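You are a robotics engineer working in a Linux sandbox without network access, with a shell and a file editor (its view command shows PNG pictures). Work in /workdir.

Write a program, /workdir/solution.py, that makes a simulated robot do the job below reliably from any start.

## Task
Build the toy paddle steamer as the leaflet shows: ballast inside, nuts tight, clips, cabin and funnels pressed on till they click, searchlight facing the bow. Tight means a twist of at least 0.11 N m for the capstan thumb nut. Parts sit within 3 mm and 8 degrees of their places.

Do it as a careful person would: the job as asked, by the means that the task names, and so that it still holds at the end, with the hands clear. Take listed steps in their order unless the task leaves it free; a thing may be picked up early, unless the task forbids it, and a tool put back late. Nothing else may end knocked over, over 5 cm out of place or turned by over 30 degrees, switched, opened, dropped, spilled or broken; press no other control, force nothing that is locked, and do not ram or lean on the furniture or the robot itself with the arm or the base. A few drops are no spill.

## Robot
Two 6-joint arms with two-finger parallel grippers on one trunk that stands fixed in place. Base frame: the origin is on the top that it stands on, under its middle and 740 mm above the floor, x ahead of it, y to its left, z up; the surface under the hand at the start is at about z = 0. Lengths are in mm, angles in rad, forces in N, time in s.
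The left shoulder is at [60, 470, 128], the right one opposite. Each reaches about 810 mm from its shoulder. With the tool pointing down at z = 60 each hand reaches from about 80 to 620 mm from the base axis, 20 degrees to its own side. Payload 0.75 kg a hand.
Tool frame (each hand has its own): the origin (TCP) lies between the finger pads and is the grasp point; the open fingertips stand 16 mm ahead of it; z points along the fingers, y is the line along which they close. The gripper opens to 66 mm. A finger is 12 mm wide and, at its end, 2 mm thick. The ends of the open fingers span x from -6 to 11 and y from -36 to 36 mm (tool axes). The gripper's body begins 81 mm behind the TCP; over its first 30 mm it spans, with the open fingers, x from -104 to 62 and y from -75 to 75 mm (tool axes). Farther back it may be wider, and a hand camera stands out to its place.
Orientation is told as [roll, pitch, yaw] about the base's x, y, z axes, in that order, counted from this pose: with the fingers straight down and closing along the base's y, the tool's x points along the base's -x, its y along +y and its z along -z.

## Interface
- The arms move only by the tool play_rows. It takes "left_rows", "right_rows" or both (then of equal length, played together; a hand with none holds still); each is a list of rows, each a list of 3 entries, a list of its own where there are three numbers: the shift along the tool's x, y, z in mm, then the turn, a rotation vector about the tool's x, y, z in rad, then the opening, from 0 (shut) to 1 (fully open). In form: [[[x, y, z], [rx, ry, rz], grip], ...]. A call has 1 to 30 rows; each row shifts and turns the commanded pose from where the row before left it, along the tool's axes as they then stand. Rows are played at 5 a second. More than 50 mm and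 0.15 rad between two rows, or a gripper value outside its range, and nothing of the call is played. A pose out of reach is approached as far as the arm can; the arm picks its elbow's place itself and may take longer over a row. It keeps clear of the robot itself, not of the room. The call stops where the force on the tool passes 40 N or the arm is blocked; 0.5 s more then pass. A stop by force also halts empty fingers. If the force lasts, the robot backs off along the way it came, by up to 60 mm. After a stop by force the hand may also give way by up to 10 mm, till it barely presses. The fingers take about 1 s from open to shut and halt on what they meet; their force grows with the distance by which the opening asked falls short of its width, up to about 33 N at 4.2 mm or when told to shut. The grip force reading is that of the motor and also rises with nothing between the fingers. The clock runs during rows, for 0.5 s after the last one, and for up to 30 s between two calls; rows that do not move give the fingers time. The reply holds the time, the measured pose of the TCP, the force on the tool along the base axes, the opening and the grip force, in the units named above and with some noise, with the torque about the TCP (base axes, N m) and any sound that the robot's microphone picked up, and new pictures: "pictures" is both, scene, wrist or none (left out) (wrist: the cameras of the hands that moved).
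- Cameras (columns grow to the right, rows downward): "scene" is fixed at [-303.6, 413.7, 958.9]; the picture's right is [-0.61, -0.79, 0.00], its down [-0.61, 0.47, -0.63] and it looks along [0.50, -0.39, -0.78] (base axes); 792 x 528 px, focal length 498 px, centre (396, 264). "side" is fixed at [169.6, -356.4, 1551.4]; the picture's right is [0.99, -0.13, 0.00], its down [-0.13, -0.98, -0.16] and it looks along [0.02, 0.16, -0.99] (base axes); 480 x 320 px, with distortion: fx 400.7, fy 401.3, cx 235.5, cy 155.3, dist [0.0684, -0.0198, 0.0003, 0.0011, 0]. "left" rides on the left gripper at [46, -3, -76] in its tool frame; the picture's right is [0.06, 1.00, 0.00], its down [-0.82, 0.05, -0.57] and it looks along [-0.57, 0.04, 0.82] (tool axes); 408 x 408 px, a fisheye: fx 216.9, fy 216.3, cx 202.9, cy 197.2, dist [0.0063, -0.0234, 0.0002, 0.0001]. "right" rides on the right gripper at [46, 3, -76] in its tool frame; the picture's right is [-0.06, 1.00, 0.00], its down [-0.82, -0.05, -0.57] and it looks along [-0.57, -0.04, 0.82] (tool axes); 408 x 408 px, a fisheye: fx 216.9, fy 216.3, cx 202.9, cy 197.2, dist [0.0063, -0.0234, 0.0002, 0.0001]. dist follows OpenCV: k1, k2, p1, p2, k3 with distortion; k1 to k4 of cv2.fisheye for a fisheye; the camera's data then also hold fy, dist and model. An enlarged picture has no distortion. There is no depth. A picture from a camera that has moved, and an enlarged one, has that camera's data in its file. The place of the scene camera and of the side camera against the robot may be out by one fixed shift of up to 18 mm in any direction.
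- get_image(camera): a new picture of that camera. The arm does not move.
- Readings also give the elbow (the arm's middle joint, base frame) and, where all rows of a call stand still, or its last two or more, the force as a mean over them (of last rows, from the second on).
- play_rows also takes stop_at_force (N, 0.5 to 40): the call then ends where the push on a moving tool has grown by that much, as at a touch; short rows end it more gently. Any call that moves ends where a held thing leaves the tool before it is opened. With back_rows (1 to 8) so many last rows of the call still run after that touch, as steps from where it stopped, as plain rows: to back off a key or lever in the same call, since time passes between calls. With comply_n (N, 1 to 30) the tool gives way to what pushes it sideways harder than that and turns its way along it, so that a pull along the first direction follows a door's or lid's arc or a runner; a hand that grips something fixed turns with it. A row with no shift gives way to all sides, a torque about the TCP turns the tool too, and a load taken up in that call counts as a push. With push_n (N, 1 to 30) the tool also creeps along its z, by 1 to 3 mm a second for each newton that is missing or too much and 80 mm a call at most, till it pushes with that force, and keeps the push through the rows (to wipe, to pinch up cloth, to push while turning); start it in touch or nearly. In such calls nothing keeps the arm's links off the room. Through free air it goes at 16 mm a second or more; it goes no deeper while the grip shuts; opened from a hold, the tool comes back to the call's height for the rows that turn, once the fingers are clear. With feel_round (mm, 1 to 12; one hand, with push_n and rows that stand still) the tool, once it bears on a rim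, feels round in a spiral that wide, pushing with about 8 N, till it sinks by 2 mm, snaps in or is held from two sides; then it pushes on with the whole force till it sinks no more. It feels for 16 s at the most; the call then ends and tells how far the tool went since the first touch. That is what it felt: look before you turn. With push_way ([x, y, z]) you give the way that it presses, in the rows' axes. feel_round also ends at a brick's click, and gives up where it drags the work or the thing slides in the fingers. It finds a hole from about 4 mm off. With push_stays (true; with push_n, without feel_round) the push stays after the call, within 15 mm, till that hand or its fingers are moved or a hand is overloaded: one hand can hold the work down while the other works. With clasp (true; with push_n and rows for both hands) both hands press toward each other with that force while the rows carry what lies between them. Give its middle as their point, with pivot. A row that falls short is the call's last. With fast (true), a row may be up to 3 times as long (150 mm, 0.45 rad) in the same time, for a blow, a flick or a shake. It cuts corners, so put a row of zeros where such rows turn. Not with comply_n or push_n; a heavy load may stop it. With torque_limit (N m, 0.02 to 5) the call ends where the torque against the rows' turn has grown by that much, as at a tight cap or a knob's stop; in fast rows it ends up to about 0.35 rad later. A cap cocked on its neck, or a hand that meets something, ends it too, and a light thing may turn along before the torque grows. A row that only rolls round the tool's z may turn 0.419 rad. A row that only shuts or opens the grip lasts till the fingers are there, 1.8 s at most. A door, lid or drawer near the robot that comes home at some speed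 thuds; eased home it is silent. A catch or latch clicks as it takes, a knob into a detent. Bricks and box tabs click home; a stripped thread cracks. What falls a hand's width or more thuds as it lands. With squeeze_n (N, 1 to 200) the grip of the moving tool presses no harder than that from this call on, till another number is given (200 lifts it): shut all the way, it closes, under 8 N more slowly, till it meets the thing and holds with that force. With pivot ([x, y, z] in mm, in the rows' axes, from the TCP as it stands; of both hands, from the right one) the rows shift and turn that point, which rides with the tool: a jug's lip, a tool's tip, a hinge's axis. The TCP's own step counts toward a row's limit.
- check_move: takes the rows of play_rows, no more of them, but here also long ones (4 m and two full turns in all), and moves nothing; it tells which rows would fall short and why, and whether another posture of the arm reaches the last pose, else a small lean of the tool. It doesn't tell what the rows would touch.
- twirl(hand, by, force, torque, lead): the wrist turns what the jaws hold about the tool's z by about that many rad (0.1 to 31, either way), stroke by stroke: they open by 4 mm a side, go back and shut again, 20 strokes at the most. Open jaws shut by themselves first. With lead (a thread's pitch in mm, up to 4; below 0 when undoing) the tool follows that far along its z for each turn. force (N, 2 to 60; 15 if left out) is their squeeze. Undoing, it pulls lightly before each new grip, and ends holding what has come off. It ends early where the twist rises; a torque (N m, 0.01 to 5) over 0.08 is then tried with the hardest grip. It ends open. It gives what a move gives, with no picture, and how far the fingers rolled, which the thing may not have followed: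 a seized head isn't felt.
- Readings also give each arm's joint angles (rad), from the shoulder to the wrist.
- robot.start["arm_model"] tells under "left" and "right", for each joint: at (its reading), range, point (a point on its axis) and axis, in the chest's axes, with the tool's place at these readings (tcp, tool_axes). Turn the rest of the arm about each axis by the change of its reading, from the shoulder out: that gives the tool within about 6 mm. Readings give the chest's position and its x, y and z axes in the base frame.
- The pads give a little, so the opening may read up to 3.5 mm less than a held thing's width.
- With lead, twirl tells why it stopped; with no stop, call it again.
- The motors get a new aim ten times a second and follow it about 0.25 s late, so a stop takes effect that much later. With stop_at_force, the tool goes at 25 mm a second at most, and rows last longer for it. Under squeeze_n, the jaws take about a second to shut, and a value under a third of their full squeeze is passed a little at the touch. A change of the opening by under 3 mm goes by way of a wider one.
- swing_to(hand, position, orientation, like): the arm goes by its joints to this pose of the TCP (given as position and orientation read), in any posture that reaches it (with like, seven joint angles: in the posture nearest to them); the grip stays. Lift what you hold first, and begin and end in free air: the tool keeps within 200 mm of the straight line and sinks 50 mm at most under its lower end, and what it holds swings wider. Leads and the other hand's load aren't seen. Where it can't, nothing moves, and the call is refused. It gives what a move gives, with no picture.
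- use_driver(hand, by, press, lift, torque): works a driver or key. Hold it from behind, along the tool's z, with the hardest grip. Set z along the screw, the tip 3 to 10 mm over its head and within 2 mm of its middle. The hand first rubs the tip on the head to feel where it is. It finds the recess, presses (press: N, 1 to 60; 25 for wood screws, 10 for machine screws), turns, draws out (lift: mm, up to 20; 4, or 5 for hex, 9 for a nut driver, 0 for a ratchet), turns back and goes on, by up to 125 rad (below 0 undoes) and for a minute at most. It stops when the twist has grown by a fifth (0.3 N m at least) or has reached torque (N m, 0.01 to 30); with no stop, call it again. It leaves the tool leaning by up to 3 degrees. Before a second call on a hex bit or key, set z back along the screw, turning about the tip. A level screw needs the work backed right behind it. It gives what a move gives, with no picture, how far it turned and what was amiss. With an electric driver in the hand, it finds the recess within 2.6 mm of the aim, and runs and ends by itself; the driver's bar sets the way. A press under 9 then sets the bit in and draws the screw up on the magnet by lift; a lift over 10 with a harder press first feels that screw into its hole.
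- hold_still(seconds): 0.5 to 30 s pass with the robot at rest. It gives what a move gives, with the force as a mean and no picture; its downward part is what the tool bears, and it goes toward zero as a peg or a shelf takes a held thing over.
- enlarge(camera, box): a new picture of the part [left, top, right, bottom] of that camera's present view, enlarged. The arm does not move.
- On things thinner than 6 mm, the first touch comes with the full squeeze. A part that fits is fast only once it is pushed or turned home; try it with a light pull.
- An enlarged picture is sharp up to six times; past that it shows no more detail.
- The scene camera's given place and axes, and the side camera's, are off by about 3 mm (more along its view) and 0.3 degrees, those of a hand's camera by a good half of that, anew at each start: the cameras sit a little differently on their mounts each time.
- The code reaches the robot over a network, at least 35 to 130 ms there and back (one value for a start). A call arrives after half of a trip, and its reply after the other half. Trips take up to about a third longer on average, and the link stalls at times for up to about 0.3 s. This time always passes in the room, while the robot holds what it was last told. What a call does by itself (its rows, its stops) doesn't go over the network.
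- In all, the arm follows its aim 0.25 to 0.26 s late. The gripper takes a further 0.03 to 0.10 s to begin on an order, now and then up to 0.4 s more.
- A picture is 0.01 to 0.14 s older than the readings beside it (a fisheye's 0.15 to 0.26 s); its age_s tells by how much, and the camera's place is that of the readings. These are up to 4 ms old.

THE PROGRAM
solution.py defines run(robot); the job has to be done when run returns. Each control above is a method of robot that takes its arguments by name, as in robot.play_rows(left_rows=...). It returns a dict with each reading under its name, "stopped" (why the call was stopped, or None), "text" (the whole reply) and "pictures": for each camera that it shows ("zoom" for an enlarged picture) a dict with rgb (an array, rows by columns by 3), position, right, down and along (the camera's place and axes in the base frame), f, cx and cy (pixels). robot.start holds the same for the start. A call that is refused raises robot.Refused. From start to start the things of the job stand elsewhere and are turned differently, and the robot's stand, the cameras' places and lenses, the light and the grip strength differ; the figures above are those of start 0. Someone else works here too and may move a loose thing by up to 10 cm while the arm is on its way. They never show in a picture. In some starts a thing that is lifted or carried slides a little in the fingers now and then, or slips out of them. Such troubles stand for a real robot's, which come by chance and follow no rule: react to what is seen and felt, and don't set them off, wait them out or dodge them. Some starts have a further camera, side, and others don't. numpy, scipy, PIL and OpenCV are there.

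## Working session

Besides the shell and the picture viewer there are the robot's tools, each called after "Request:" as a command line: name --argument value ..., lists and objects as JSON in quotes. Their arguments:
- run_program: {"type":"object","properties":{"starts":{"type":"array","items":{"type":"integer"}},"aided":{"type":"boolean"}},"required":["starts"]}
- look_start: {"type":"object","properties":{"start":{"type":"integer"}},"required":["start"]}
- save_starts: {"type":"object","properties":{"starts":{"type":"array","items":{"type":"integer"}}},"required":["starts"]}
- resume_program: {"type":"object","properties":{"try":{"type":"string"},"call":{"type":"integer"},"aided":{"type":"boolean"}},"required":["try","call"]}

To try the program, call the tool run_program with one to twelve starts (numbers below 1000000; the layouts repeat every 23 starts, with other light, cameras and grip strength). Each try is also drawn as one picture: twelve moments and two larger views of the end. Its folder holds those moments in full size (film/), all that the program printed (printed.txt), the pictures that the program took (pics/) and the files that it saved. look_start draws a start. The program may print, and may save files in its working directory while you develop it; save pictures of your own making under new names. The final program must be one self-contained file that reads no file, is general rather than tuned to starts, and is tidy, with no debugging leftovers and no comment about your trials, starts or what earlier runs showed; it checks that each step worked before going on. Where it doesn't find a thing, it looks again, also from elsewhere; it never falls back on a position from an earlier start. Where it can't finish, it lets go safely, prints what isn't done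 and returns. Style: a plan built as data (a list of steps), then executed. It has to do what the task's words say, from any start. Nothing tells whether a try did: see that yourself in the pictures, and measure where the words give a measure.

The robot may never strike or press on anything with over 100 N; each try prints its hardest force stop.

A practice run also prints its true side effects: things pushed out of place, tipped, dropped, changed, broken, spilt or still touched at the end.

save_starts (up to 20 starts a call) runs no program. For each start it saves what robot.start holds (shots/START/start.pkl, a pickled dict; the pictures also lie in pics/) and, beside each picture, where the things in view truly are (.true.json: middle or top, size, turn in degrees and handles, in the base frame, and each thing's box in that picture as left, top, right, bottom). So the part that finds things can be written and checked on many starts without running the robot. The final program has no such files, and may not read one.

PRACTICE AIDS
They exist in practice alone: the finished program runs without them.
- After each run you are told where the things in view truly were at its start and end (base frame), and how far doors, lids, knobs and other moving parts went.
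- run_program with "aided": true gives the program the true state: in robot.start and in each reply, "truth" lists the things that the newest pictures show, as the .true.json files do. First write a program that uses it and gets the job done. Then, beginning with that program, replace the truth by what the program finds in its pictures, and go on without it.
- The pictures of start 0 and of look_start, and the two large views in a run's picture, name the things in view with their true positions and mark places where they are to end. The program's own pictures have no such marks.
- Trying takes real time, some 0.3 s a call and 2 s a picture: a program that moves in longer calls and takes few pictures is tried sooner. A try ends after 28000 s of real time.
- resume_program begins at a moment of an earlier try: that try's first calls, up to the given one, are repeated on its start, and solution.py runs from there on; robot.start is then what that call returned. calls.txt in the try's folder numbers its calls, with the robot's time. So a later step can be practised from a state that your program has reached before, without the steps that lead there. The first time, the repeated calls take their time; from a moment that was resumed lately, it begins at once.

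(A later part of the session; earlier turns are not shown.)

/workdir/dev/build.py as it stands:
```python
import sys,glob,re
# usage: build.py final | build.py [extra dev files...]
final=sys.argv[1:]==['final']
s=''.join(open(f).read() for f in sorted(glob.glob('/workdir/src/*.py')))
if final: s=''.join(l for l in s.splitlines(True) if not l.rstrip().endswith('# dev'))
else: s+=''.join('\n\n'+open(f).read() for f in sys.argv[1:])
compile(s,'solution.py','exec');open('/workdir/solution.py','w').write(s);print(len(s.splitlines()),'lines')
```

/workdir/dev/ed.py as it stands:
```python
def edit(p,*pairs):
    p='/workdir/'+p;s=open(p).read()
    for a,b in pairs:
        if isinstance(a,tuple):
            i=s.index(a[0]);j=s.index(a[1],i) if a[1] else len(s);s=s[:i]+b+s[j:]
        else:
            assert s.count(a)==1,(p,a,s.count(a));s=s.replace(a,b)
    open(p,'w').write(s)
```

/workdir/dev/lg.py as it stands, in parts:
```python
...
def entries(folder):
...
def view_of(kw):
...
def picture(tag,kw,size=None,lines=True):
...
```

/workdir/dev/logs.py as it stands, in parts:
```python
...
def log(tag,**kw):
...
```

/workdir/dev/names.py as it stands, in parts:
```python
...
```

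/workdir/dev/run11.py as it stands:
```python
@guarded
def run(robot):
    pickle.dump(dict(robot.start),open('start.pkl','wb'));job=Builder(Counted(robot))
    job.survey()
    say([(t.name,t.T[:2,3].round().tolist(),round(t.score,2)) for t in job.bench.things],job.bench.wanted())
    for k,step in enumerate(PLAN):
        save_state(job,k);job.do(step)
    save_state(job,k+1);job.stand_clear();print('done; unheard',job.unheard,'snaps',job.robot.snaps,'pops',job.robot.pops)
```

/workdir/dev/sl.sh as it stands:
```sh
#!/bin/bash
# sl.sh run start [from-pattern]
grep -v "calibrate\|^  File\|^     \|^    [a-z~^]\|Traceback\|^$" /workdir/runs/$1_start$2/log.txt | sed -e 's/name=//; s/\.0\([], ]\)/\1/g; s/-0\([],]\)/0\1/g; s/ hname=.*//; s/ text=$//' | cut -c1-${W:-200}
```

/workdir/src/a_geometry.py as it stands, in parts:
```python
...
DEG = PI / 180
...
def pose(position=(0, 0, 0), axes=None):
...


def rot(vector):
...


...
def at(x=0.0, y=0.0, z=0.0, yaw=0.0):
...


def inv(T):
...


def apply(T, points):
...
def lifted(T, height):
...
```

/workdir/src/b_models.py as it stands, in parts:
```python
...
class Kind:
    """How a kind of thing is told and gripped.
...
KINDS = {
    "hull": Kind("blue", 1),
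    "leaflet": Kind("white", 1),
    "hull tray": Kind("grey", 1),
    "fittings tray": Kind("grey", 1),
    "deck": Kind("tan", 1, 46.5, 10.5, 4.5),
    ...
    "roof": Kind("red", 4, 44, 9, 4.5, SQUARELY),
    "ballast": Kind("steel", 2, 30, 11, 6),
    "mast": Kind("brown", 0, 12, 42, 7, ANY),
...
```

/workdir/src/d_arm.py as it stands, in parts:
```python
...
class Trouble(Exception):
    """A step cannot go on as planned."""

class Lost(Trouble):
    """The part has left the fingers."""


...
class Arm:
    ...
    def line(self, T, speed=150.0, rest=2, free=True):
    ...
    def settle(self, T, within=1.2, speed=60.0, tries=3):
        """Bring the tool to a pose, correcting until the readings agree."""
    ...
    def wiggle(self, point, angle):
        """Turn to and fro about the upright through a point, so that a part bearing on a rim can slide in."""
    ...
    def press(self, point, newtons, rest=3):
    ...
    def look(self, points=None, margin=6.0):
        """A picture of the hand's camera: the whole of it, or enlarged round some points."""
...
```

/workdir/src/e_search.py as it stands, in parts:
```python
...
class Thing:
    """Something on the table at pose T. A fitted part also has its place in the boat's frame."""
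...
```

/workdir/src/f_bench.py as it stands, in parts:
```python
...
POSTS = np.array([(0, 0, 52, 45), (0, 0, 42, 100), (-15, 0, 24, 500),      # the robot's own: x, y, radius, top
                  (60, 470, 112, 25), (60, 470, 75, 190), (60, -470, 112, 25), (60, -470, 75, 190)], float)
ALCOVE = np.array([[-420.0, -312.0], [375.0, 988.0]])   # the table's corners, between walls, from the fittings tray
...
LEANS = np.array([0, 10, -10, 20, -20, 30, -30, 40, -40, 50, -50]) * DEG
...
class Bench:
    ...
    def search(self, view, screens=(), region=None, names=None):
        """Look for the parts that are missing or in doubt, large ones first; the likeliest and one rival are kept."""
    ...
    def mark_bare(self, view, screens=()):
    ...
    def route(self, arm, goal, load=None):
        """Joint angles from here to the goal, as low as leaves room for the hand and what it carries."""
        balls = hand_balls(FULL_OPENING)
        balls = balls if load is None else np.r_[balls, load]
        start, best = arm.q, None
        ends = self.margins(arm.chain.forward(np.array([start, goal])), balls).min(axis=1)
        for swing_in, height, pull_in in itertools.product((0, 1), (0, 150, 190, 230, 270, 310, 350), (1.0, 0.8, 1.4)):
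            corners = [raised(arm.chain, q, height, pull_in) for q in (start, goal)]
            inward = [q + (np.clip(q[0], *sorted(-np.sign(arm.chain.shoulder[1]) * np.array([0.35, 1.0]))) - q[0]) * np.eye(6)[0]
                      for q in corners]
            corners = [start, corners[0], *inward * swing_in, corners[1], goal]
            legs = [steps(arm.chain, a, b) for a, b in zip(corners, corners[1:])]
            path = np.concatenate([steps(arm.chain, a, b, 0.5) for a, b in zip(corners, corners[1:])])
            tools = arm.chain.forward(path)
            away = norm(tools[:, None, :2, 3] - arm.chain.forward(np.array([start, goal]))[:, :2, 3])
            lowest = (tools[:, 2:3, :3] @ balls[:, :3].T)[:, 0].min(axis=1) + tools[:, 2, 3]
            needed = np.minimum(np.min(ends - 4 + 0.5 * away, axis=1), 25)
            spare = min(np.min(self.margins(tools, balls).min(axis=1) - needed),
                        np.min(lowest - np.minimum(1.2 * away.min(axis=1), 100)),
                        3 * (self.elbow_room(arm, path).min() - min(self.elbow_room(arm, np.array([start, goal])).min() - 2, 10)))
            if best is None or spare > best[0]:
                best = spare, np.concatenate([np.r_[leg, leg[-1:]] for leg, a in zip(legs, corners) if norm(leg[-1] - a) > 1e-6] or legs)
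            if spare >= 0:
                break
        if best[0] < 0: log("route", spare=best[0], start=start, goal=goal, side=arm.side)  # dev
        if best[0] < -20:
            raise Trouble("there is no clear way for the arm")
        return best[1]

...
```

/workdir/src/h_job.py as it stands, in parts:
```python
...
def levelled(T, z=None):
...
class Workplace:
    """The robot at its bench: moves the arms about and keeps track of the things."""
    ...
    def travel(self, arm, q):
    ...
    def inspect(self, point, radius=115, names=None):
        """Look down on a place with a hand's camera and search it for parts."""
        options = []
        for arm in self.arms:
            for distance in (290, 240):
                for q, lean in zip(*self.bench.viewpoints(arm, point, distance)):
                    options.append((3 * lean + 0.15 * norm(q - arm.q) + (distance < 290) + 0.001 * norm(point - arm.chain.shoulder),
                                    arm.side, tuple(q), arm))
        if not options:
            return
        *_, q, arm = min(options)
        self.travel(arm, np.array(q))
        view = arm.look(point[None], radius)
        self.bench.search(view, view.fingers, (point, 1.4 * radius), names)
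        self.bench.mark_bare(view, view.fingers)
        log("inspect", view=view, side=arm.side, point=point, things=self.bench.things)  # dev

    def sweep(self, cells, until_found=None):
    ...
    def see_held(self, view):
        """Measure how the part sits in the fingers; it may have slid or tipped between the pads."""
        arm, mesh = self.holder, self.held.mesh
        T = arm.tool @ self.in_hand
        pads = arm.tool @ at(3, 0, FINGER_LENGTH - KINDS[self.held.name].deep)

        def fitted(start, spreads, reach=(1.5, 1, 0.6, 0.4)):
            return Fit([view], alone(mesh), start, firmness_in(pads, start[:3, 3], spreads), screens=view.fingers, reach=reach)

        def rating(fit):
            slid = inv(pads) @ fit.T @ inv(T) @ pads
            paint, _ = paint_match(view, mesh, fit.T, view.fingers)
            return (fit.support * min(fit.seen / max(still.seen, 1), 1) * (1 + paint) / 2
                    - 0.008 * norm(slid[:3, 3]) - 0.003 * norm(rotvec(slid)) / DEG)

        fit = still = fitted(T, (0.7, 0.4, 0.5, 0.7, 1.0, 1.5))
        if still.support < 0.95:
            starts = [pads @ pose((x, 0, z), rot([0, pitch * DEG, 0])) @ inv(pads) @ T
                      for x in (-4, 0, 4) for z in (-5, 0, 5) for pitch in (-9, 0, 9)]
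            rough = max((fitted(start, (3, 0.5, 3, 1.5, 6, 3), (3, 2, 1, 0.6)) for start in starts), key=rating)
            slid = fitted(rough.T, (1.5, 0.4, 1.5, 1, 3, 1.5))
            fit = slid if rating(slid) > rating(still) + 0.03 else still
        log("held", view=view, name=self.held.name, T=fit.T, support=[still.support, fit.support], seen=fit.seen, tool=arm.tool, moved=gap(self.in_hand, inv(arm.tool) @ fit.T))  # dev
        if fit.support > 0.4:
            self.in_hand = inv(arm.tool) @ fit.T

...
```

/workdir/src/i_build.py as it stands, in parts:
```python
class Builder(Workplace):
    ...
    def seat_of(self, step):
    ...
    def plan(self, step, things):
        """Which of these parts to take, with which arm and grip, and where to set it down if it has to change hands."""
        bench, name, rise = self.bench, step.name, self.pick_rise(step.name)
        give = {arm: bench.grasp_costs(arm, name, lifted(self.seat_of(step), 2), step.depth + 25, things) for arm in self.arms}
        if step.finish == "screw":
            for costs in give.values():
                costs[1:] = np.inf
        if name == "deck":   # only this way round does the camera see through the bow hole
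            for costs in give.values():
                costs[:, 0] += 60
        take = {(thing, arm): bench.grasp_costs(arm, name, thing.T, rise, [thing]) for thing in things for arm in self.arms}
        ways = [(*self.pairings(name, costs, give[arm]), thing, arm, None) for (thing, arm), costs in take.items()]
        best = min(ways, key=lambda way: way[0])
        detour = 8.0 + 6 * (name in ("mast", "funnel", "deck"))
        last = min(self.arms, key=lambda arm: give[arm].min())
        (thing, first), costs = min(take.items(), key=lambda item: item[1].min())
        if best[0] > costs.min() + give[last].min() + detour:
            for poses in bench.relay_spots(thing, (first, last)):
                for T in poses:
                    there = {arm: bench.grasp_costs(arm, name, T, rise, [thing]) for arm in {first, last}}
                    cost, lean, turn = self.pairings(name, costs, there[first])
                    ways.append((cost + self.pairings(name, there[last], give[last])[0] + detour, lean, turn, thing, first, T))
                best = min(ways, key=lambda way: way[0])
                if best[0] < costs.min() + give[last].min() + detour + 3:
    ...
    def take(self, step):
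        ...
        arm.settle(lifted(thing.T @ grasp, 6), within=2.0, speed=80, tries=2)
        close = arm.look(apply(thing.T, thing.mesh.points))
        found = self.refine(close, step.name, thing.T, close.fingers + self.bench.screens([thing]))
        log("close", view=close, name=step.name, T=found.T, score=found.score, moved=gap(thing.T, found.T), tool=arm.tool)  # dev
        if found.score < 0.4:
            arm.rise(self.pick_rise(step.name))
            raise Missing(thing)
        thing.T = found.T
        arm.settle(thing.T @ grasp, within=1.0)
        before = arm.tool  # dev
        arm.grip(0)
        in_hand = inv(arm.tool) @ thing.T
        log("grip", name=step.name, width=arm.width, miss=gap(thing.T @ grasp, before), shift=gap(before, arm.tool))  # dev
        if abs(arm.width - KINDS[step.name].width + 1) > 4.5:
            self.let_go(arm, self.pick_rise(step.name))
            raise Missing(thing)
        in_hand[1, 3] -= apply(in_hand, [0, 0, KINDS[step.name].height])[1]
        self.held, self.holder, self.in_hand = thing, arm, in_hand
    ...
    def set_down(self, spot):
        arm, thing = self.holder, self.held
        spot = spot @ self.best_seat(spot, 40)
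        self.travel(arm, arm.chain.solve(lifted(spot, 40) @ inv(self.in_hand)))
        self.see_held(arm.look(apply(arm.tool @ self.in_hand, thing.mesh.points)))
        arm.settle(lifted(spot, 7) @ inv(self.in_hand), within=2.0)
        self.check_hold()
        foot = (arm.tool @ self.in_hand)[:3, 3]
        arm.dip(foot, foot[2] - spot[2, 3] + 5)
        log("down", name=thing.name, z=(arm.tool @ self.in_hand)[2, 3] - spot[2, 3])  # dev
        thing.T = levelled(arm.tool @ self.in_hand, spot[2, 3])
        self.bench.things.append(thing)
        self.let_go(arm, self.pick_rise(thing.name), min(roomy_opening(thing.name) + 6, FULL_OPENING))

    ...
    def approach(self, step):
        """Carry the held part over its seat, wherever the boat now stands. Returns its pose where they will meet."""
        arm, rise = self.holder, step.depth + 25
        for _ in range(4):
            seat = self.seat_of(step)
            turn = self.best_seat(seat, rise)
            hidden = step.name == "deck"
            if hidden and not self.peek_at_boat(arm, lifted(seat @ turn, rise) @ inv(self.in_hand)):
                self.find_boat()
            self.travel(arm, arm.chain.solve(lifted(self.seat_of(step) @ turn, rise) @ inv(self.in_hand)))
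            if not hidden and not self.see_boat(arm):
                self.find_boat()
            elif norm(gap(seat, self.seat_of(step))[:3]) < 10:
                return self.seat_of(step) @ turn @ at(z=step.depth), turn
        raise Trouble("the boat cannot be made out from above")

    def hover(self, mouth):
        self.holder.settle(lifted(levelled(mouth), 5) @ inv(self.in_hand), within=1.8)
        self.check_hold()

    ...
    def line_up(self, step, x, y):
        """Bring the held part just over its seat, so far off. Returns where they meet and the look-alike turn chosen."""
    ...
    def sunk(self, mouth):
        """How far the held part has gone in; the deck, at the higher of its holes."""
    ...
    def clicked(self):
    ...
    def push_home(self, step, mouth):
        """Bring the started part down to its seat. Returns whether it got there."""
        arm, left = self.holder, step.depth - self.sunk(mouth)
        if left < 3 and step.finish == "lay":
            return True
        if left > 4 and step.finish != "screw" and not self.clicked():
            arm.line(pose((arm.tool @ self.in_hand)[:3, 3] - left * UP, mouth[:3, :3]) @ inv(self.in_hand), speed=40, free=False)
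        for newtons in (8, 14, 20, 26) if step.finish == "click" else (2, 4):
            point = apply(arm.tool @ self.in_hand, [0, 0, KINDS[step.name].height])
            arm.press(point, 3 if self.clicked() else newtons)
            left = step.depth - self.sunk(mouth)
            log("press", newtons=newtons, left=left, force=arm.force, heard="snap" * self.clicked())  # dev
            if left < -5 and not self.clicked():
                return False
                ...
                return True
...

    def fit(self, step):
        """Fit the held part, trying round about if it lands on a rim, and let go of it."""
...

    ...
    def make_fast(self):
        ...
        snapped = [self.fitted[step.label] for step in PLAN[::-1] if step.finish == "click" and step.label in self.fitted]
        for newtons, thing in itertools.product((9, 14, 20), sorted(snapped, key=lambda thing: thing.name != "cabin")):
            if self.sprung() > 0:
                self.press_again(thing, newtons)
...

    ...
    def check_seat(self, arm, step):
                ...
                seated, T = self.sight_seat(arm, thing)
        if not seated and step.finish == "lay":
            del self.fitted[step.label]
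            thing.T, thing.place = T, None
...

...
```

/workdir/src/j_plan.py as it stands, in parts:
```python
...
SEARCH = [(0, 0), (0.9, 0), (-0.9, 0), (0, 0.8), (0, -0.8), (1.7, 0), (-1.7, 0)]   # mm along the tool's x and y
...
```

```bash
cd /workdir; W=175 dev/sl.sh 023 18 | sed -n '/== step 19 /,$p' | head -28; python3 - <<'E'
import re,glob
for f in sorted(glob.glob('/workdir/runs/02[23]_start*/log.txt')):
    out=[]
    for l in open(f):
        m=re.search(r'#(\d+).* held name=(.*) support=\[(.*),(.*)\] seen=(\d+) moved=\[(.*)\]',l)
        if m and m[3]!=m[4]: out.append(f"#{m[1]} {m[2]} {m[3]}>{m[4]} {m[6]}")
    print(f.split('/')[-2],len(out),' | '.join(out[:4]))
E
```

```text
== step 19 pennant call 1111 t 1594 cpu 54
#385 t1594 c1111 plan pennant cost=0.66 lean=10 yaw=0 side=right at=[175.69,-306.5,0.55] relay=None
#386 t1597 c1113 locate pennant score=0.89 moved=[2.86,-2.46,0.73,0,0,0.01]
#387 t1604 c1118 close pennant score=0.81 moved=[-0.06,0.29,-0.85,0,0,0.07]
#388 t1607 c1120 grip pennant width=11.4 miss=[-0.09,0.73,0.27,0,0,0] shift=[0,0.3,0.01,0,0,0]
#389 t1614 c1123 boat support=0.78 moved=[1.48,0.98,-1.73,0,-0.01,-0.02]
#390 t1614 c1124 held pennant support=[0.81,0.93] seen=310 moved=[-4.43,0.46,0.25,-0.01,-0.25,0.05]
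#391 t1614 c1124 mouth mast support=0.83 seen=144 moved=[1.54,-0.45,0.08,-0.02,0.01,0]
#392 t1619 c1127 held pennant support=[0.95,0.95] seen=311 moved=[-0.4,-0.33,-0.57,0,-0.04,0.01]
#393 t1619 c1127 mouth mast support=0.77 seen=42 moved=[0.28,0.25,-0.02,0.04,0.01,0]
#394 t1625 c1131 trim tries=3 miss=[0.04,0.34,0,2.14,-0.61,0.05] above=7.12
#395 t1627 c1133 dip pennant miss=[-3.24,-0.16,3.38,-1.75,1.15,0.23]
#396 t1630 c1135 dip pennant miss=[-4.78,1.3,3.24,-1.68,1.34,-0.21]
#397 t1636 c1138 dip pennant miss=[-4.34,1.15,3.31,-1.88,1.34,-0.38]
#398 t1640 c1142 boat support=0.76 moved=[-1.12,2.07,-1.51,0,0.01,0]
#399 t1640 c1143 held pennant support=[0.95,0.95] seen=309 moved=[0.04,0.03,-0.09,0,-0.02,0]
#400 t1640 c1143 mouth mast support=0.66 seen=60 moved=[-0.69,2.53,0.01,-0.1,0.09,0]
#401 t1646 c1147 held pennant support=[0.94,0.94] seen=309 moved=[0.32,-0.24,-0.32,0,0,0]
#402 t1646 c1147 mouth mast support=0.58 seen=62 moved=[1.01,0.86,0,0.04,0.01,0]
#403 t1659 c1156 trim tries=8 miss=[0.31,-0.22,0,1.58,0.25,0.34] above=5.04
#404 t1661 c1158 dip pennant miss=[-0.13,0.29,-10.52,-2.69,1.12,-0.09]
#405 t1665 c1160 press newtons=2 left=3.77 force=[-3.68,-2.76,-1.23] heard=
#406 t1670 c1162 press newtons=4 left=4.89 force=[-1.46,-0.86,1.2] heard=
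#407 t1680 c1168 boat support=0.76 moved=[-1.31,-0.54,3.89,0.01,0.01,0.01]
#408 t1680 c1169 seat pennant support=0.5 paint=0 across=3.92 along=5.63 turn=[3.77,1.77,2.43]
#409 t1686 c1171 boat support=0.77 moved=[2.88,-1.57,-1.44,0,-0.01,0]
#410 t1686 c1172 seat pennant support=0.57 paint=0.09 across=2.53 along=-4.94 turn=[11.31,-16.41,2.5]
#411 t1690 c1174 boat support=0.8 moved=[-1.85,-0.6,0.42,0,0.02,0.01]
022_start10 1 #323 roof 0.82>0.89 -1.36,-0.63,1.04,0.0,0.02,0.0
022_start13 1 #173 deck 0.56>0.77 -0.71,0.14,6.33,0.0,-0.02,-0.0
022_start2 0 
022_start5 1 #79 deck 0.7>0.75 -0.11,0.15,-1.48,-0.05,0.01,0.01
022_start7 1 #80 deck 0.56>0.77 -0.24,-0.13,6.66,0.01,-0.02,0.0
022_start8 3 #47 deck 0.7>0.79 -2.98,-0.15,-0.26,-0.01,0.0,0.0 | #315 roof 0.73>0.91 -2.17,0.1,1.91,-0.0,0.04,-0.0 | #478 pennant 0.85>0.97 -0.64,1.63,-0.51,-0.01,-0.07,-0.01
023_start11 0 
023_start12 9 #159 deck 0.74>0.81 0.83,-0.05,2.54,0.0,0.05,-0.0 | #344 funnel 0.61>0.94 -7.26,0.49,-3.41,0.0,-0.19,0.03 | #353 funnel 0.8>0.94 -1.09,-7.08,0.52,0.08,-0.05,0.07 | #355 funnel 0.59>0.96 -2.37,2.44,-4.66,0.02,-0.07,-0.03
023_start14 2 #147 deck 0.56>0.79 0.51,0.12,3.74,-0.0,0.07,-0.0 | #378 crown 0.68>0.86 0.85,0.55,4.29,0.0,0.03,-0.0
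023_start15 0 
023_start16 0 
023_start17 3 #104 deck 0.6>0.8 0.68,-0.57,6.07,0.0,0.11,0.0 | #236 cabin 0.68>0.87 -1.07,-0.31,5.56,0.02,-0.01,0.01 | #369 searchlight 0.94>0.95 -0.66,0.03,-0.37,0.01,-0.06,-0.0
023_start18 2 #329 roof 0.68>0.84 -2.13,-0.52,0.91,0.0,0.06,0.0 | #390 pennant 0.81>0.93 -4.43,0.46,0.25,-0.01,-0.25,0.05
023_start9 7 #54 ballast 0.82>0.95 0.01,0.15,3.71,-0.01,0.0,0.0 | #127 life ring 0.68>1.0 -1.86,-0.03,-1.24,-0.01,0.03,-0.02 | #247 funnel 0.43>0.83 -5.35,0.03,-11.48,-0.01,-0.01,-0.03 | #259 funnel 0.55>0.8 -4.08,-0.36,-7.87,-0.0,-0.01,-0.01
```

```bash
cd /workdir; cat > dev/h3.py <<'E'
import sys;sys.path.insert(0,'/workdir/dev')
from lg import *
ims=[]
def prior(kw):
    ih=inv(kw['tool'])@kw['T'];m=np.array(kw['moved']);return kw['tool']@pose(ih[:3,3]-m[:3],rot(-m[3:])@ih[:3,:3])
if __name__=='__main__':
  for f,n in (('023_start18',390),('022_start8',478)):
    e=entries(f);kw=e[n][1];v=view_of(kw);k=400/v.size[0]
    ims.append(picture('close',e[n-3][1],400))
    for T in (prior(kw),kw['T']): ims.append(picture('held',{**kw,'T':T},400))
    ims.append(picture('held',kw,400,lines=False))
  cv2.imwrite('pics/m.png',np.vstack([np.hstack([cv2.resize(i,(400,400)) for i in ims[k:k+4]]) for k in (0,4)])[...,::-1])
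E
python3 dev/h3.py
```

```text
(no output)
```

View /workdir/pics/m.png

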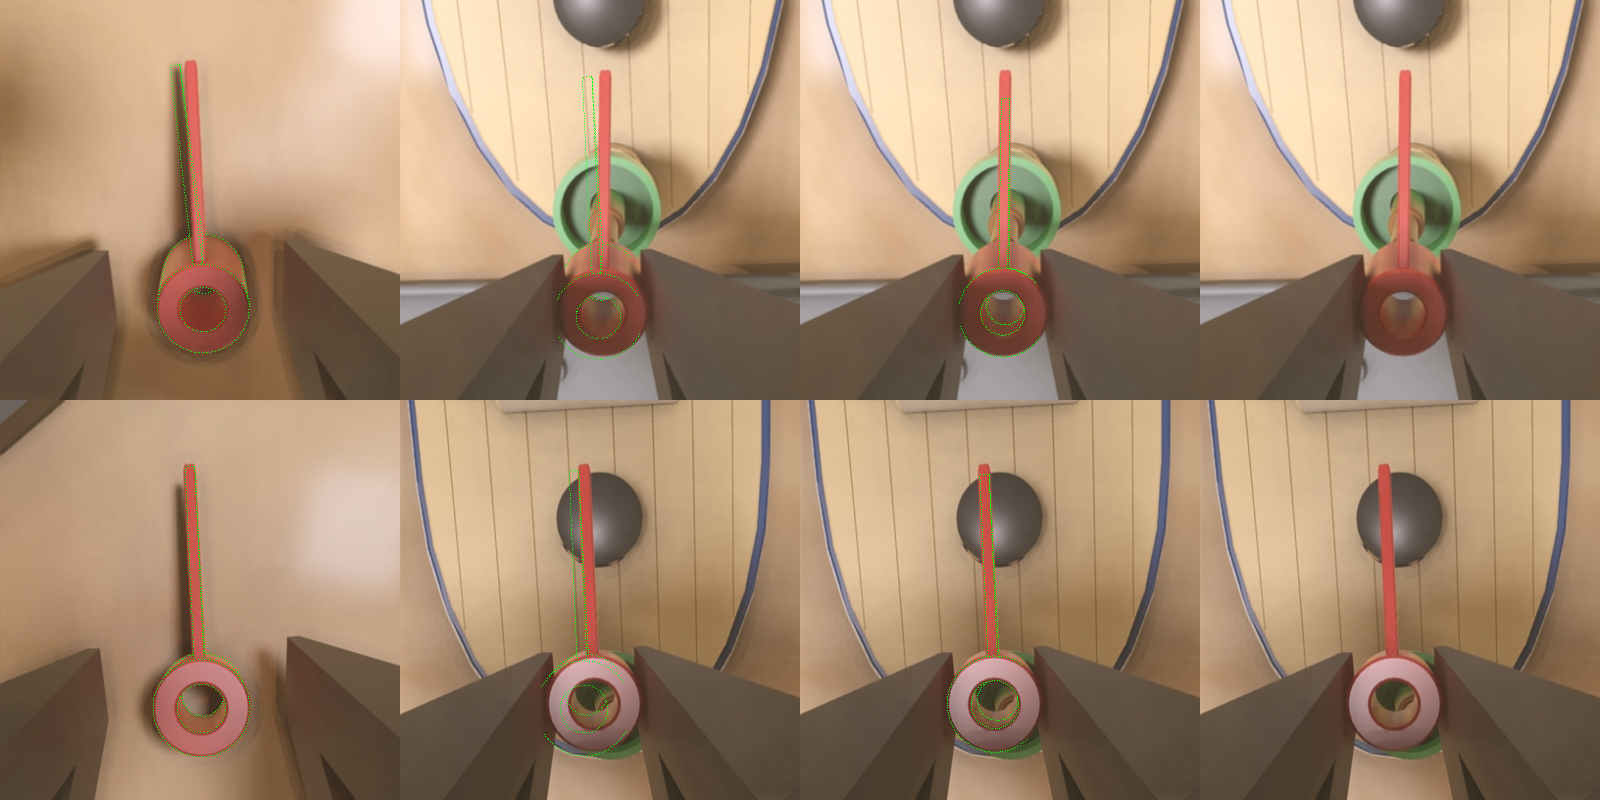

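```bash
cd /workdir; cat > /tmp/e1.py <<'E'
import sys;sys.path.insert(0,'/workdir/dev')
from ed import edit
edit('src/h_job.py',
('''            starts = [pads @ pose((x, 0, z), rot([0, pitch * DEG, 0])) @ inv(pads) @ T
                      for x in (-4, 0, 4) for z in (-5, 0, 5) for pitch in (-9, 0, 9)]
''','''            twisted = [T @ pose(axes=rot([0, 0, yaw * DEG])) for yaw in (-5, 5) if self.held.name in ("pennant", "searchlight")]
            starts = [pose(y * pads[:3, 1]) @ start for start in [T] + twisted for y in (-1.3, 0, 1.3)]
            fit = still = max([still] + [fitted(start, firmly) for start in starts], key=rating)
        if still.support < 0.92:
            starts = [pads @ pose((x, 0, z), rot([0, pitch * DEG, 0])) @ inv(pads) @ still.T
                      for x in (-4, 0, 4) for z in (-5, 0, 5) for pitch in (-9, 0, 9)]
'''),
('''        fit = still = fitted(T, (0.7, 0.4, 0.5, 0.7, 1.0, 1.5))
''','''        firmly = 0.7, 0.4, 0.5, 0.7, 1.0, 1.5
        fit = still = fitted(T, firmly)
'''),
('''        *_, q, arm = min(options)
        self.travel(arm, np.array(q))
        view = arm.look(point[None], radius)
        self.bench.search(view, view.fingers, (point, 1.4 * radius), names)
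        self.bench.mark_bare(view, view.fingers)
        log("inspect", view=view, side=arm.side, point=point, things=self.bench.things)  # dev
''','''        for *_, q, arm in sorted(options)[:12:3]:
            try:
                self.travel(arm, np.array(q))
            except NoWay:
                continue
            view = arm.look(point[None], radius)
            self.bench.search(view, view.fingers, (point, 1.4 * radius), names)
            self.bench.mark_bare(view, view.fingers)
            log("inspect", view=view, side=arm.side, point=point, things=self.bench.things)  # dev
            return
'''),
('''        if not options:
            return
''',''))
edit('src/d_arm.py',('''class Lost(Trouble):
''','''class NoWay(Trouble):
    """The arm has not moved, as it finds no clear way."""


class Lost(Trouble):
'''))
edit('src/f_bench.py',('raise Trouble("there is no clear way for the arm")','raise NoWay("there is no clear way for the arm")'),
('(60, 470, 75, 190), (60, -470, 112, 25), (60, -470, 75, 190)','(60, 470, 87, 200), (60, -470, 112, 25), (60, -470, 87, 200)'))
edit('src/b_models.py',('"ballast": Kind("steel", 2, 30, 11, 6)','"ballast": Kind("steel", 2, 30, 12, 5)'))
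edit('src/i_build.py',
('''        if step.finish == "screw":
            for costs in give.values():
                costs[1:] = np.inf
        if name == "deck":   # only this way round does the camera see through the bow hole
            for costs in give.values():
                costs[:, 0] += 60
''','''        for costs in give.values():
            if step.finish == "screw":
                costs[1:] = np.inf
            if name == "deck":   # only this way round does the camera see through the bow hole
                costs[:, 0] += 60
                costs += 15 * np.abs(LEANS[:, None])
            if step.on == "mast":   # leaning this way, the held part hides the mast
                costs += 25 * np.maximum(LEANS[:, None], 0)
            if name == "pennant":
                costs[:, 0] += 3
'''),
('''        arm.settle(thing.T @ grasp, within=1.0)
        before''','''        arm.settle(thing.T @ grasp, within=1.0, tries=5)
        before'''),
('''        self.holder.settle(lifted(levelled(mouth), 5) @ inv(self.in_hand), within=1.8)
''','''        """Bring the held part 5 mm over the mouth; from higher up in two stages, as the first may overshoot."""
        arm, tool = self.holder, lifted(levelled(mouth), 5) @ inv(self.in_hand)
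        if arm.tool[2, 3] > tool[2, 3] + 15:
            arm.line(lifted(tool, 11), speed=60, rest=3)
        arm.settle(tool, within=1.8)
'''),
('arm, rise = self.holder, step.depth + 25','arm, rise = self.holder, step.depth + 30'),
('lifted(self.seat_of(step), 2), step.depth + 25, things)','lifted(self.seat_of(step), 2), step.depth + 30, things)'),
(('        for newtons in (8, 14, 20, 26) if','    def fit(self, step):'),'''        for newtons in (8, 12) if step.finish == "click" else (2, 4):
            point = apply(arm.tool @ self.in_hand, [0, 0, KINDS[step.name].height])
            arm.press(point, 3 if self.clicked() else newtons)
            left = step.depth - self.sunk(mouth)
            log("press", newtons=newtons, left=left, force=arm.force, heard="snap" * self.clicked())  # dev
            if left < -5 and not self.clicked():
                return False
            if self.clicked() or step.finish == "screw" or (step.finish == "lay" and left < 3):
                return True
            arm.wiggle(point, min(1.0 / self.held.mesh.radius, 0.08))
        return self.clicked() or self.sunk(mouth) > min(step.depth / 2, step.depth - 3)

'''),
('''        arm, thing = self.holder, self.held
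        for x, y in SEARCH:
            mouth, turn = self.line_up(step, x, y)
            self.snaps_before = self.robot.snaps
''','''        arm, thing, self.snaps_before = self.holder, self.held, self.robot.snaps
        for x, y in SEARCH:
            mouth, turn = self.line_up(step, x, y)
'''),
('''        for newtons, thing in itertools.product((9, 14, 20), sorted(snapped, key=lambda thing: thing.name != "cabin")):
''','''        cabin = [thing for thing in snapped if thing.name == "cabin"]
        for newtons, thing in itertools.product((9, 14, 20), cabin + [other for other in snapped if other not in cabin] + cabin):
'''),
('''        if not seated and step.finish == "lay":
''','''        if not seated and step.finish != "screw" and not self.clicked():
'''))
E
python3 /tmp/e1.py; sed -n '/def push_home/,/def fit/p' src/i_build.py | tail -8; cat > dev/h4.py <<'E'
import sys,types,time;sys.path.insert(0,'/workdir/dev')
from h3 import *
import lg
got=[]
def logit(tag,**kw): got.append(kw)
lg.log=logit
def redo(kw,T):
    arm=types.SimpleNamespace(tool=kw['tool']);job=types.SimpleNamespace(holder=arm,held=Thing(kw['name'],T),in_hand=inv(kw['tool'])@T)
    Workplace.see_held(job,view_of(kw));return got[-1]
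if __name__=='__main__':
  for f in sorted(os.listdir('runs')):
    if f[:3] in('022','023') and f not in('023_start12',):
        for i,(tag,kw) in enumerate(entries(f)):
            if tag=='held' and (kw['support'][0]!=kw['support'][1] or (kw['name'] in('pennant','searchlight') and kw['support'][0]<.93)):
                r=redo(kw,prior(kw));print(f[2:],i,kw['name'],np.round(kw['support'],2),np.round(kw['moved'],2),'->',np.round(r['support'],2),np.round(r['moved'],2))
E
python3 dev/h4.py
```

```text
            if left < -5 and not self.clicked():
                return False
            if self.clicked() or step.finish == "screw" or (step.finish == "lay" and left < 3):
                return True
            arm.wiggle(point, min(1.0 / self.held.mesh.radius, 0.08))
        return self.clicked() or self.sunk(mouth) > min(step.depth / 2, step.depth - 3)

    def fit(self, step):
2_start10 323 roof [0.82 0.89] [-1.36 -0.63  1.04  0.    0.02  0.  ] -> [0.83 0.89] [-1.34 -0.63  1.    0.    0.02  0.  ]
2_start13 173 deck [0.56 0.77] [-0.71  0.14  6.33  0.   -0.02 -0.  ] -> [0.64 0.64] [-2.21  1.6   0.81 -0.07  0.02  0.01]
2_start5 79 deck [0.7  0.75] [-0.11  0.15 -1.48 -0.05  0.01  0.01] -> [0.71 0.71] [ 0.26  0.13 -0.25 -0.01 -0.    0.  ]
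2_start7 80 deck [0.56 0.77] [-0.24 -0.13  6.66  0.01 -0.02  0.  ] -> [0.63 0.77] [-0.23 -0.15  6.67  0.01 -0.02  0.  ]
2_start8 47 deck [0.7  0.79] [-2.98 -0.15 -0.26 -0.01  0.    0.  ] -> [0.7  0.79] [-2.99 -0.15 -0.26 -0.01  0.    0.  ]
2_start8 315 roof [0.73 0.91] [-2.17  0.1   1.91 -0.    0.04 -0.  ] -> [0.75 0.91] [-2.13  0.08  1.82  0.    0.04 -0.  ]
2_start8 426 searchlight [0.89 0.89] [ 0.52  0.19 -0.66 -0.01 -0.02  0.01] -> [0.9 0.9] [ 0.61  0.08 -1.07 -0.01 -0.03  0.03]
2_start8 428 searchlight [0.87 0.87] [-0.32  0.38 -0.3  -0.01 -0.01  0.01] -> [0.91 0.91] [-0.18  0.3  -0.77 -0.01 -0.02 -0.  ]
2_start8 437 searchlight [0.88 0.88] [-0.39  0.18 -1.44  0.01 -0.01 -0.08] -> [0.9 0.9] [-0.26  0.24 -1.97  0.01 -0.02 -0.05]
2_start8 439 searchlight [0.91 0.91] [ 0.14 -0.2  -0.95 -0.   -0.01 -0.  ] -> [0.92 0.92] [ 0.07 -0.23 -0.76  0.   -0.01 -0.01]
2_start8 448 searchlight [0.89 0.89] [ 0.17  0.03  0.26  0.   -0.01  0.  ] -> [0.91 0.91] [ 0.19  0.16  0.24  0.   -0.   -0.  ]
2_start8 450 searchlight [0.92 0.92] [-0.07  0.18 -0.17 -0.   -0.01  0.  ] -> [0.92 0.92] [-0.08  0.16 -0.08 -0.   -0.   -0.  ]
2_start8 478 pennant [0.85 0.97] [-0.64  1.63 -0.51 -0.01 -0.07 -0.01] -> [1. 1.] [ 0.52  1.54  0.07 -0.01  0.   -0.01]
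3_start14 147 deck [0.56 0.79] [ 0.51  0.12  3.74 -0.    0.07 -0.  ] -> [0.57 0.79] [ 0.49  0.23  3.75 -0.    0.07 -0.  ]
3_start14 378 crown [0.68 0.86] [ 0.85  0.55  4.29  0.    0.03 -0.  ] -> [0.71 0.87] [ 0.88  0.56  4.26  0.    0.03 -0.  ]
3_start14 449 pennant [0.91 0.91] [ 0.02 -0.04 -0.49 -0.01  0.    0.01] -> [0.91 0.91] [ 0.03  0.02 -0.51 -0.01 -0.    0.01]
3_start14 451 pennant [0.93 0.93] [ 0.12 -0.12 -0.14 -0.01  0.    0.  ] -> [0.92 0.92] [ 0.11 -0.19 -0.07 -0.01  0.    0.  ]
3_start15 364 searchlight [0.9 0.9] [ 0.26 -0.65 -0.37 -0.01 -0.01 -0.2 ] -> [0.93 0.93] [ 0.06 -0.66  0.12 -0.02 -0.   -0.26]
3_start15 366 searchlight [0.92 0.92] [-0.23  0.07  0.56 -0.01  0.01 -0.07] -> [0.93 0.93] [ 0.04  0.12 -0.03 -0.   -0.01 -0.03]
3_start17 104 deck [0.6 0.8] [ 0.68 -0.57  6.07  0.    0.11  0.  ] -> [0.6  0.81] [ 0.67 -0.57  6.07  0.    0.11  0.  ]
3_start17 236 cabin [0.68 0.87] [-1.07 -0.31  5.56  0.02 -0.01  0.01] -> [0.79 0.87] [-1.08 -0.33  5.55  0.02 -0.01  0.01]
3_start17 369 searchlight [0.94 0.95] [-0.66  0.03 -0.37  0.01 -0.06 -0.  ] -> [0.95 0.95] [-0.07 -0.17 -0.1   0.01  0.01  0.01]
3_start18 329 roof [0.68 0.84] [-2.13 -0.52  0.91  0.    0.06  0.  ] -> [0.69 0.85] [-2.12 -0.52  0.88  0.    0.06  0.  ]
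3_start18 390 pennant [0.81 0.93] [-4.43  0.46  0.25 -0.01 -0.25  0.05] -> [0.97 0.97] [ 0.6   0.75 -0.24 -0.01 -0.    0.05]
3_start9 54 ballast [0.82 0.95] [ 0.01  0.15  3.71 -0.01  0.    0.  ] -> [0.84 0.95] [ 0.02  0.14  3.7  -0.01  0.    0.  ]
3_start9 127 life ring [0.68 1.  ] [-1.86 -0.03 -1.24 -0.01  0.03 -0.02] -> [0.72 1.  ] [-1.87 -0.03 -1.24 -0.01  0.03 -0.02]
3_start9 247 funnel [0.43 0.83] [ -5.35   0.03 -11.48  -0.01  -0.01  -0.03] -> [0.47 0.84] [ -5.31   0.03 -11.51   0.01  -0.01   0.05]
3_start9 259 funnel [0.55 0.8 ] [-4.08 -0.36 -7.87 -0.   -0.01 -0.01] -> [0.58 0.82] [-4.06 -0.26 -7.88 -0.   -0.01 -0.  ]
3_start9 271 funnel [0.4  0.83] [-5.67 -0.09 -6.27 -0.01 -0.09  0.01] -> [0.48 0.84] [-5.67 -0.06 -6.26 -0.01 -0.09  0.01]
3_start9 305 wheelhouse [0.77 0.88] [-0.06  0.65  3.42 -0.   -0.04  0.  ] -> [0.78 0.84] [ 0.01  0.65  3.33 -0.   -0.03  0.  ]
3_start9 390 searchlight [0.85 0.85] [-0.05 -0.13 -1.17  0.02 -0.05  0.06] -> [0.88 0.88] [-0.02 -0.19 -1.19  0.02 -0.05  0.08]
3_start9 392 searchlight [0.91 0.91] [ 0.07 -0.17 -0.49  0.01 -0.03  0.04] -> [0.93 0.93] [ 0.05 -0.06 -0.4   0.   -0.03  0.04]
3_start9 405 basket [0.78 0.92] [ 1.45  0.39 -0.13  0.01 -0.02 -0.  ] -> [0.8  0.93] [ 1.46  0.37 -0.1   0.01 -0.02 -0.01]
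```

```bash
cd /workdir; cat > /tmp/e2.py <<'E'
import sys;sys.path.insert(0,'/workdir/dev')
from ed import edit
edit('src/h_job.py',
(('        if still.support < 0.95:\n            twisted','            starts = [pads @ pose((x, 0, z)'),'''        if still.support < 0.95 and self.held.name in ("pennant", "searchlight"):   # these may also turn between the pads
            starts = [pose(y * pads[:3, 1]) @ T @ at(yaw=yaw * DEG) for y in (-1.3, 0, 1.3) for yaw in (-5, 0, 5)]
            fit = still = max((fitted(start, firmly) for start in starts), key=rating)
        if still.support < 0.93:
'''),
('@ inv(pads) @ still.T','@ inv(pads) @ T'))
edit('src/i_build.py',
('''        arm, thing, self.snaps_before = self.holder, self.held, self.robot.snaps
''','''        arm, thing = self.holder, self.held
        self.snaps_before = self.robot.snaps if step.finish == "click" else np.inf
'''))
E
python3 /tmp/e2.py; sed -n '/def see_held/,/def move_boat/p' src/h_job.py | tail -20; free -m; cat /sys/fs/cgroup/memory.max 2>/dev/null; grep -h "mem" runs/023*/printed.txt; python3 dev/names.py; df -h /workdir | tail -1; du -sh runs/023_start9; ls -la --time-style=full-iso runs/023_start{9,11,15}/{start.pkl,state0.pkl,state10.pkl,state20.pkl} | cut -c30-
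```

```text
            paint, _ = paint_match(view, mesh, fit.T, view.fingers)
            return (fit.support * min(fit.seen / max(still.seen, 1), 1) * (1 + paint) / 2
                    - 0.008 * norm(slid[:3, 3]) - 0.003 * norm(rotvec(slid)) / DEG)

        firmly = 0.7, 0.4, 0.5, 0.7, 1.0, 1.5
        fit = still = fitted(T, firmly)
        if still.support < 0.95 and self.held.name in ("pennant", "searchlight"):   # these may also turn between the pads
            starts = [pose(y * pads[:3, 1]) @ T @ at(yaw=yaw * DEG) for y in (-1.3, 0, 1.3) for yaw in (-5, 0, 5)]
            fit = still = max((fitted(start, firmly) for start in starts), key=rating)
        if still.support < 0.93:
            starts = [pads @ pose((x, 0, z), rot([0, pitch * DEG, 0])) @ inv(pads) @ T
                      for x in (-4, 0, 4) for z in (-5, 0, 5) for pitch in (-9, 0, 9)]
            rough = max((fitted(start, (3, 0.5, 3, 1.5, 6, 3), (3, 2, 1, 0.6)) for start in starts), key=rating)
            slid = fitted(rough.T, (1.5, 0.4, 1.5, 1, 3, 1.5))
            fit = slid if rating(slid) > rating(still) + 0.03 else still
        log("held", view=view, name=self.held.name, T=fit.T, support=[still.support, fit.support], seen=fit.seen, tool=arm.tool, moved=gap(self.in_hand, inv(arm.tool) @ fit.T))  # dev
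        if fit.support > 0.4:
            self.in_hand = inv(arm.tool) @ fit.T

    def move_boat(self, T):
               total        used        free      shared  buff/cache   available
Mem:            3984         379        3288          13         560        3605
Swap:              0           0           0
cpu 60 mem 246
cpu 135 mem 299
cpu 65 mem 232
cpu 57 mem 256
cpu 77 mem 225
cpu 60 mem 263
cpu 109 mem 238
cpu 64 mem 273
undefined set()
attrs never set set()
used once ['os', 'load_state', 'tilt_of', 'sys', '__getattr__']
/dev/vda        252G  4.4G   77G   6% /
87M	runs/023_start9
474 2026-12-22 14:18:07.166884748 +0000 runs/023_start11/start.pkl
049 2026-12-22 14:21:08.112986775 +0000 runs/023_start11/state0.pkl
760 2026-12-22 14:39:52.058947130 +0000 runs/023_start11/state10.pkl
448 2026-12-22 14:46:20.716018975 +0000 runs/023_start11/state20.pkl
472 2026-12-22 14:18:09.514918723 +0000 runs/023_start15/start.pkl
858 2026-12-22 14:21:09.262893453 +0000 runs/023_start15/state0.pkl
575 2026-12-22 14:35:28.166723903 +0000 runs/023_start15/state10.pkl
448 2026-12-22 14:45:56.278964542 +0000 runs/023_start15/state20.pkl
468 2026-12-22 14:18:09.754884872 +0000 runs/023_start9/start.pkl
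046 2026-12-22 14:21:10.048946649 +0000 runs/023_start9/state0.pkl
760 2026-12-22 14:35:50.518043479 +0000 runs/023_start9/state10.pkl
448 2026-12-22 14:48:07.898970834 +0000 runs/023_start9/state20.pkl
```

```bash
cd /workdir; grep -n -A3 "def tilt_of" src/*.py; python3 dev/build.py dev/logs.py dev/run11.py; tar czf bak/src_024b.tgz src dev; nohup sh -c 'for i in $(seq 400); do free -m | awk "/Mem/{print \$7}"; sleep 5; done' > /tmp/mem.txt 2>&1 &
```

```text
src/a_geometry.py:51:def tilt_of(T):
src/a_geometry.py-52-    return np.arccos(np.clip(T[2, 2], -1, 1))
src/a_geometry.py-53-
src/a_geometry.py-54-
2481 lines
```

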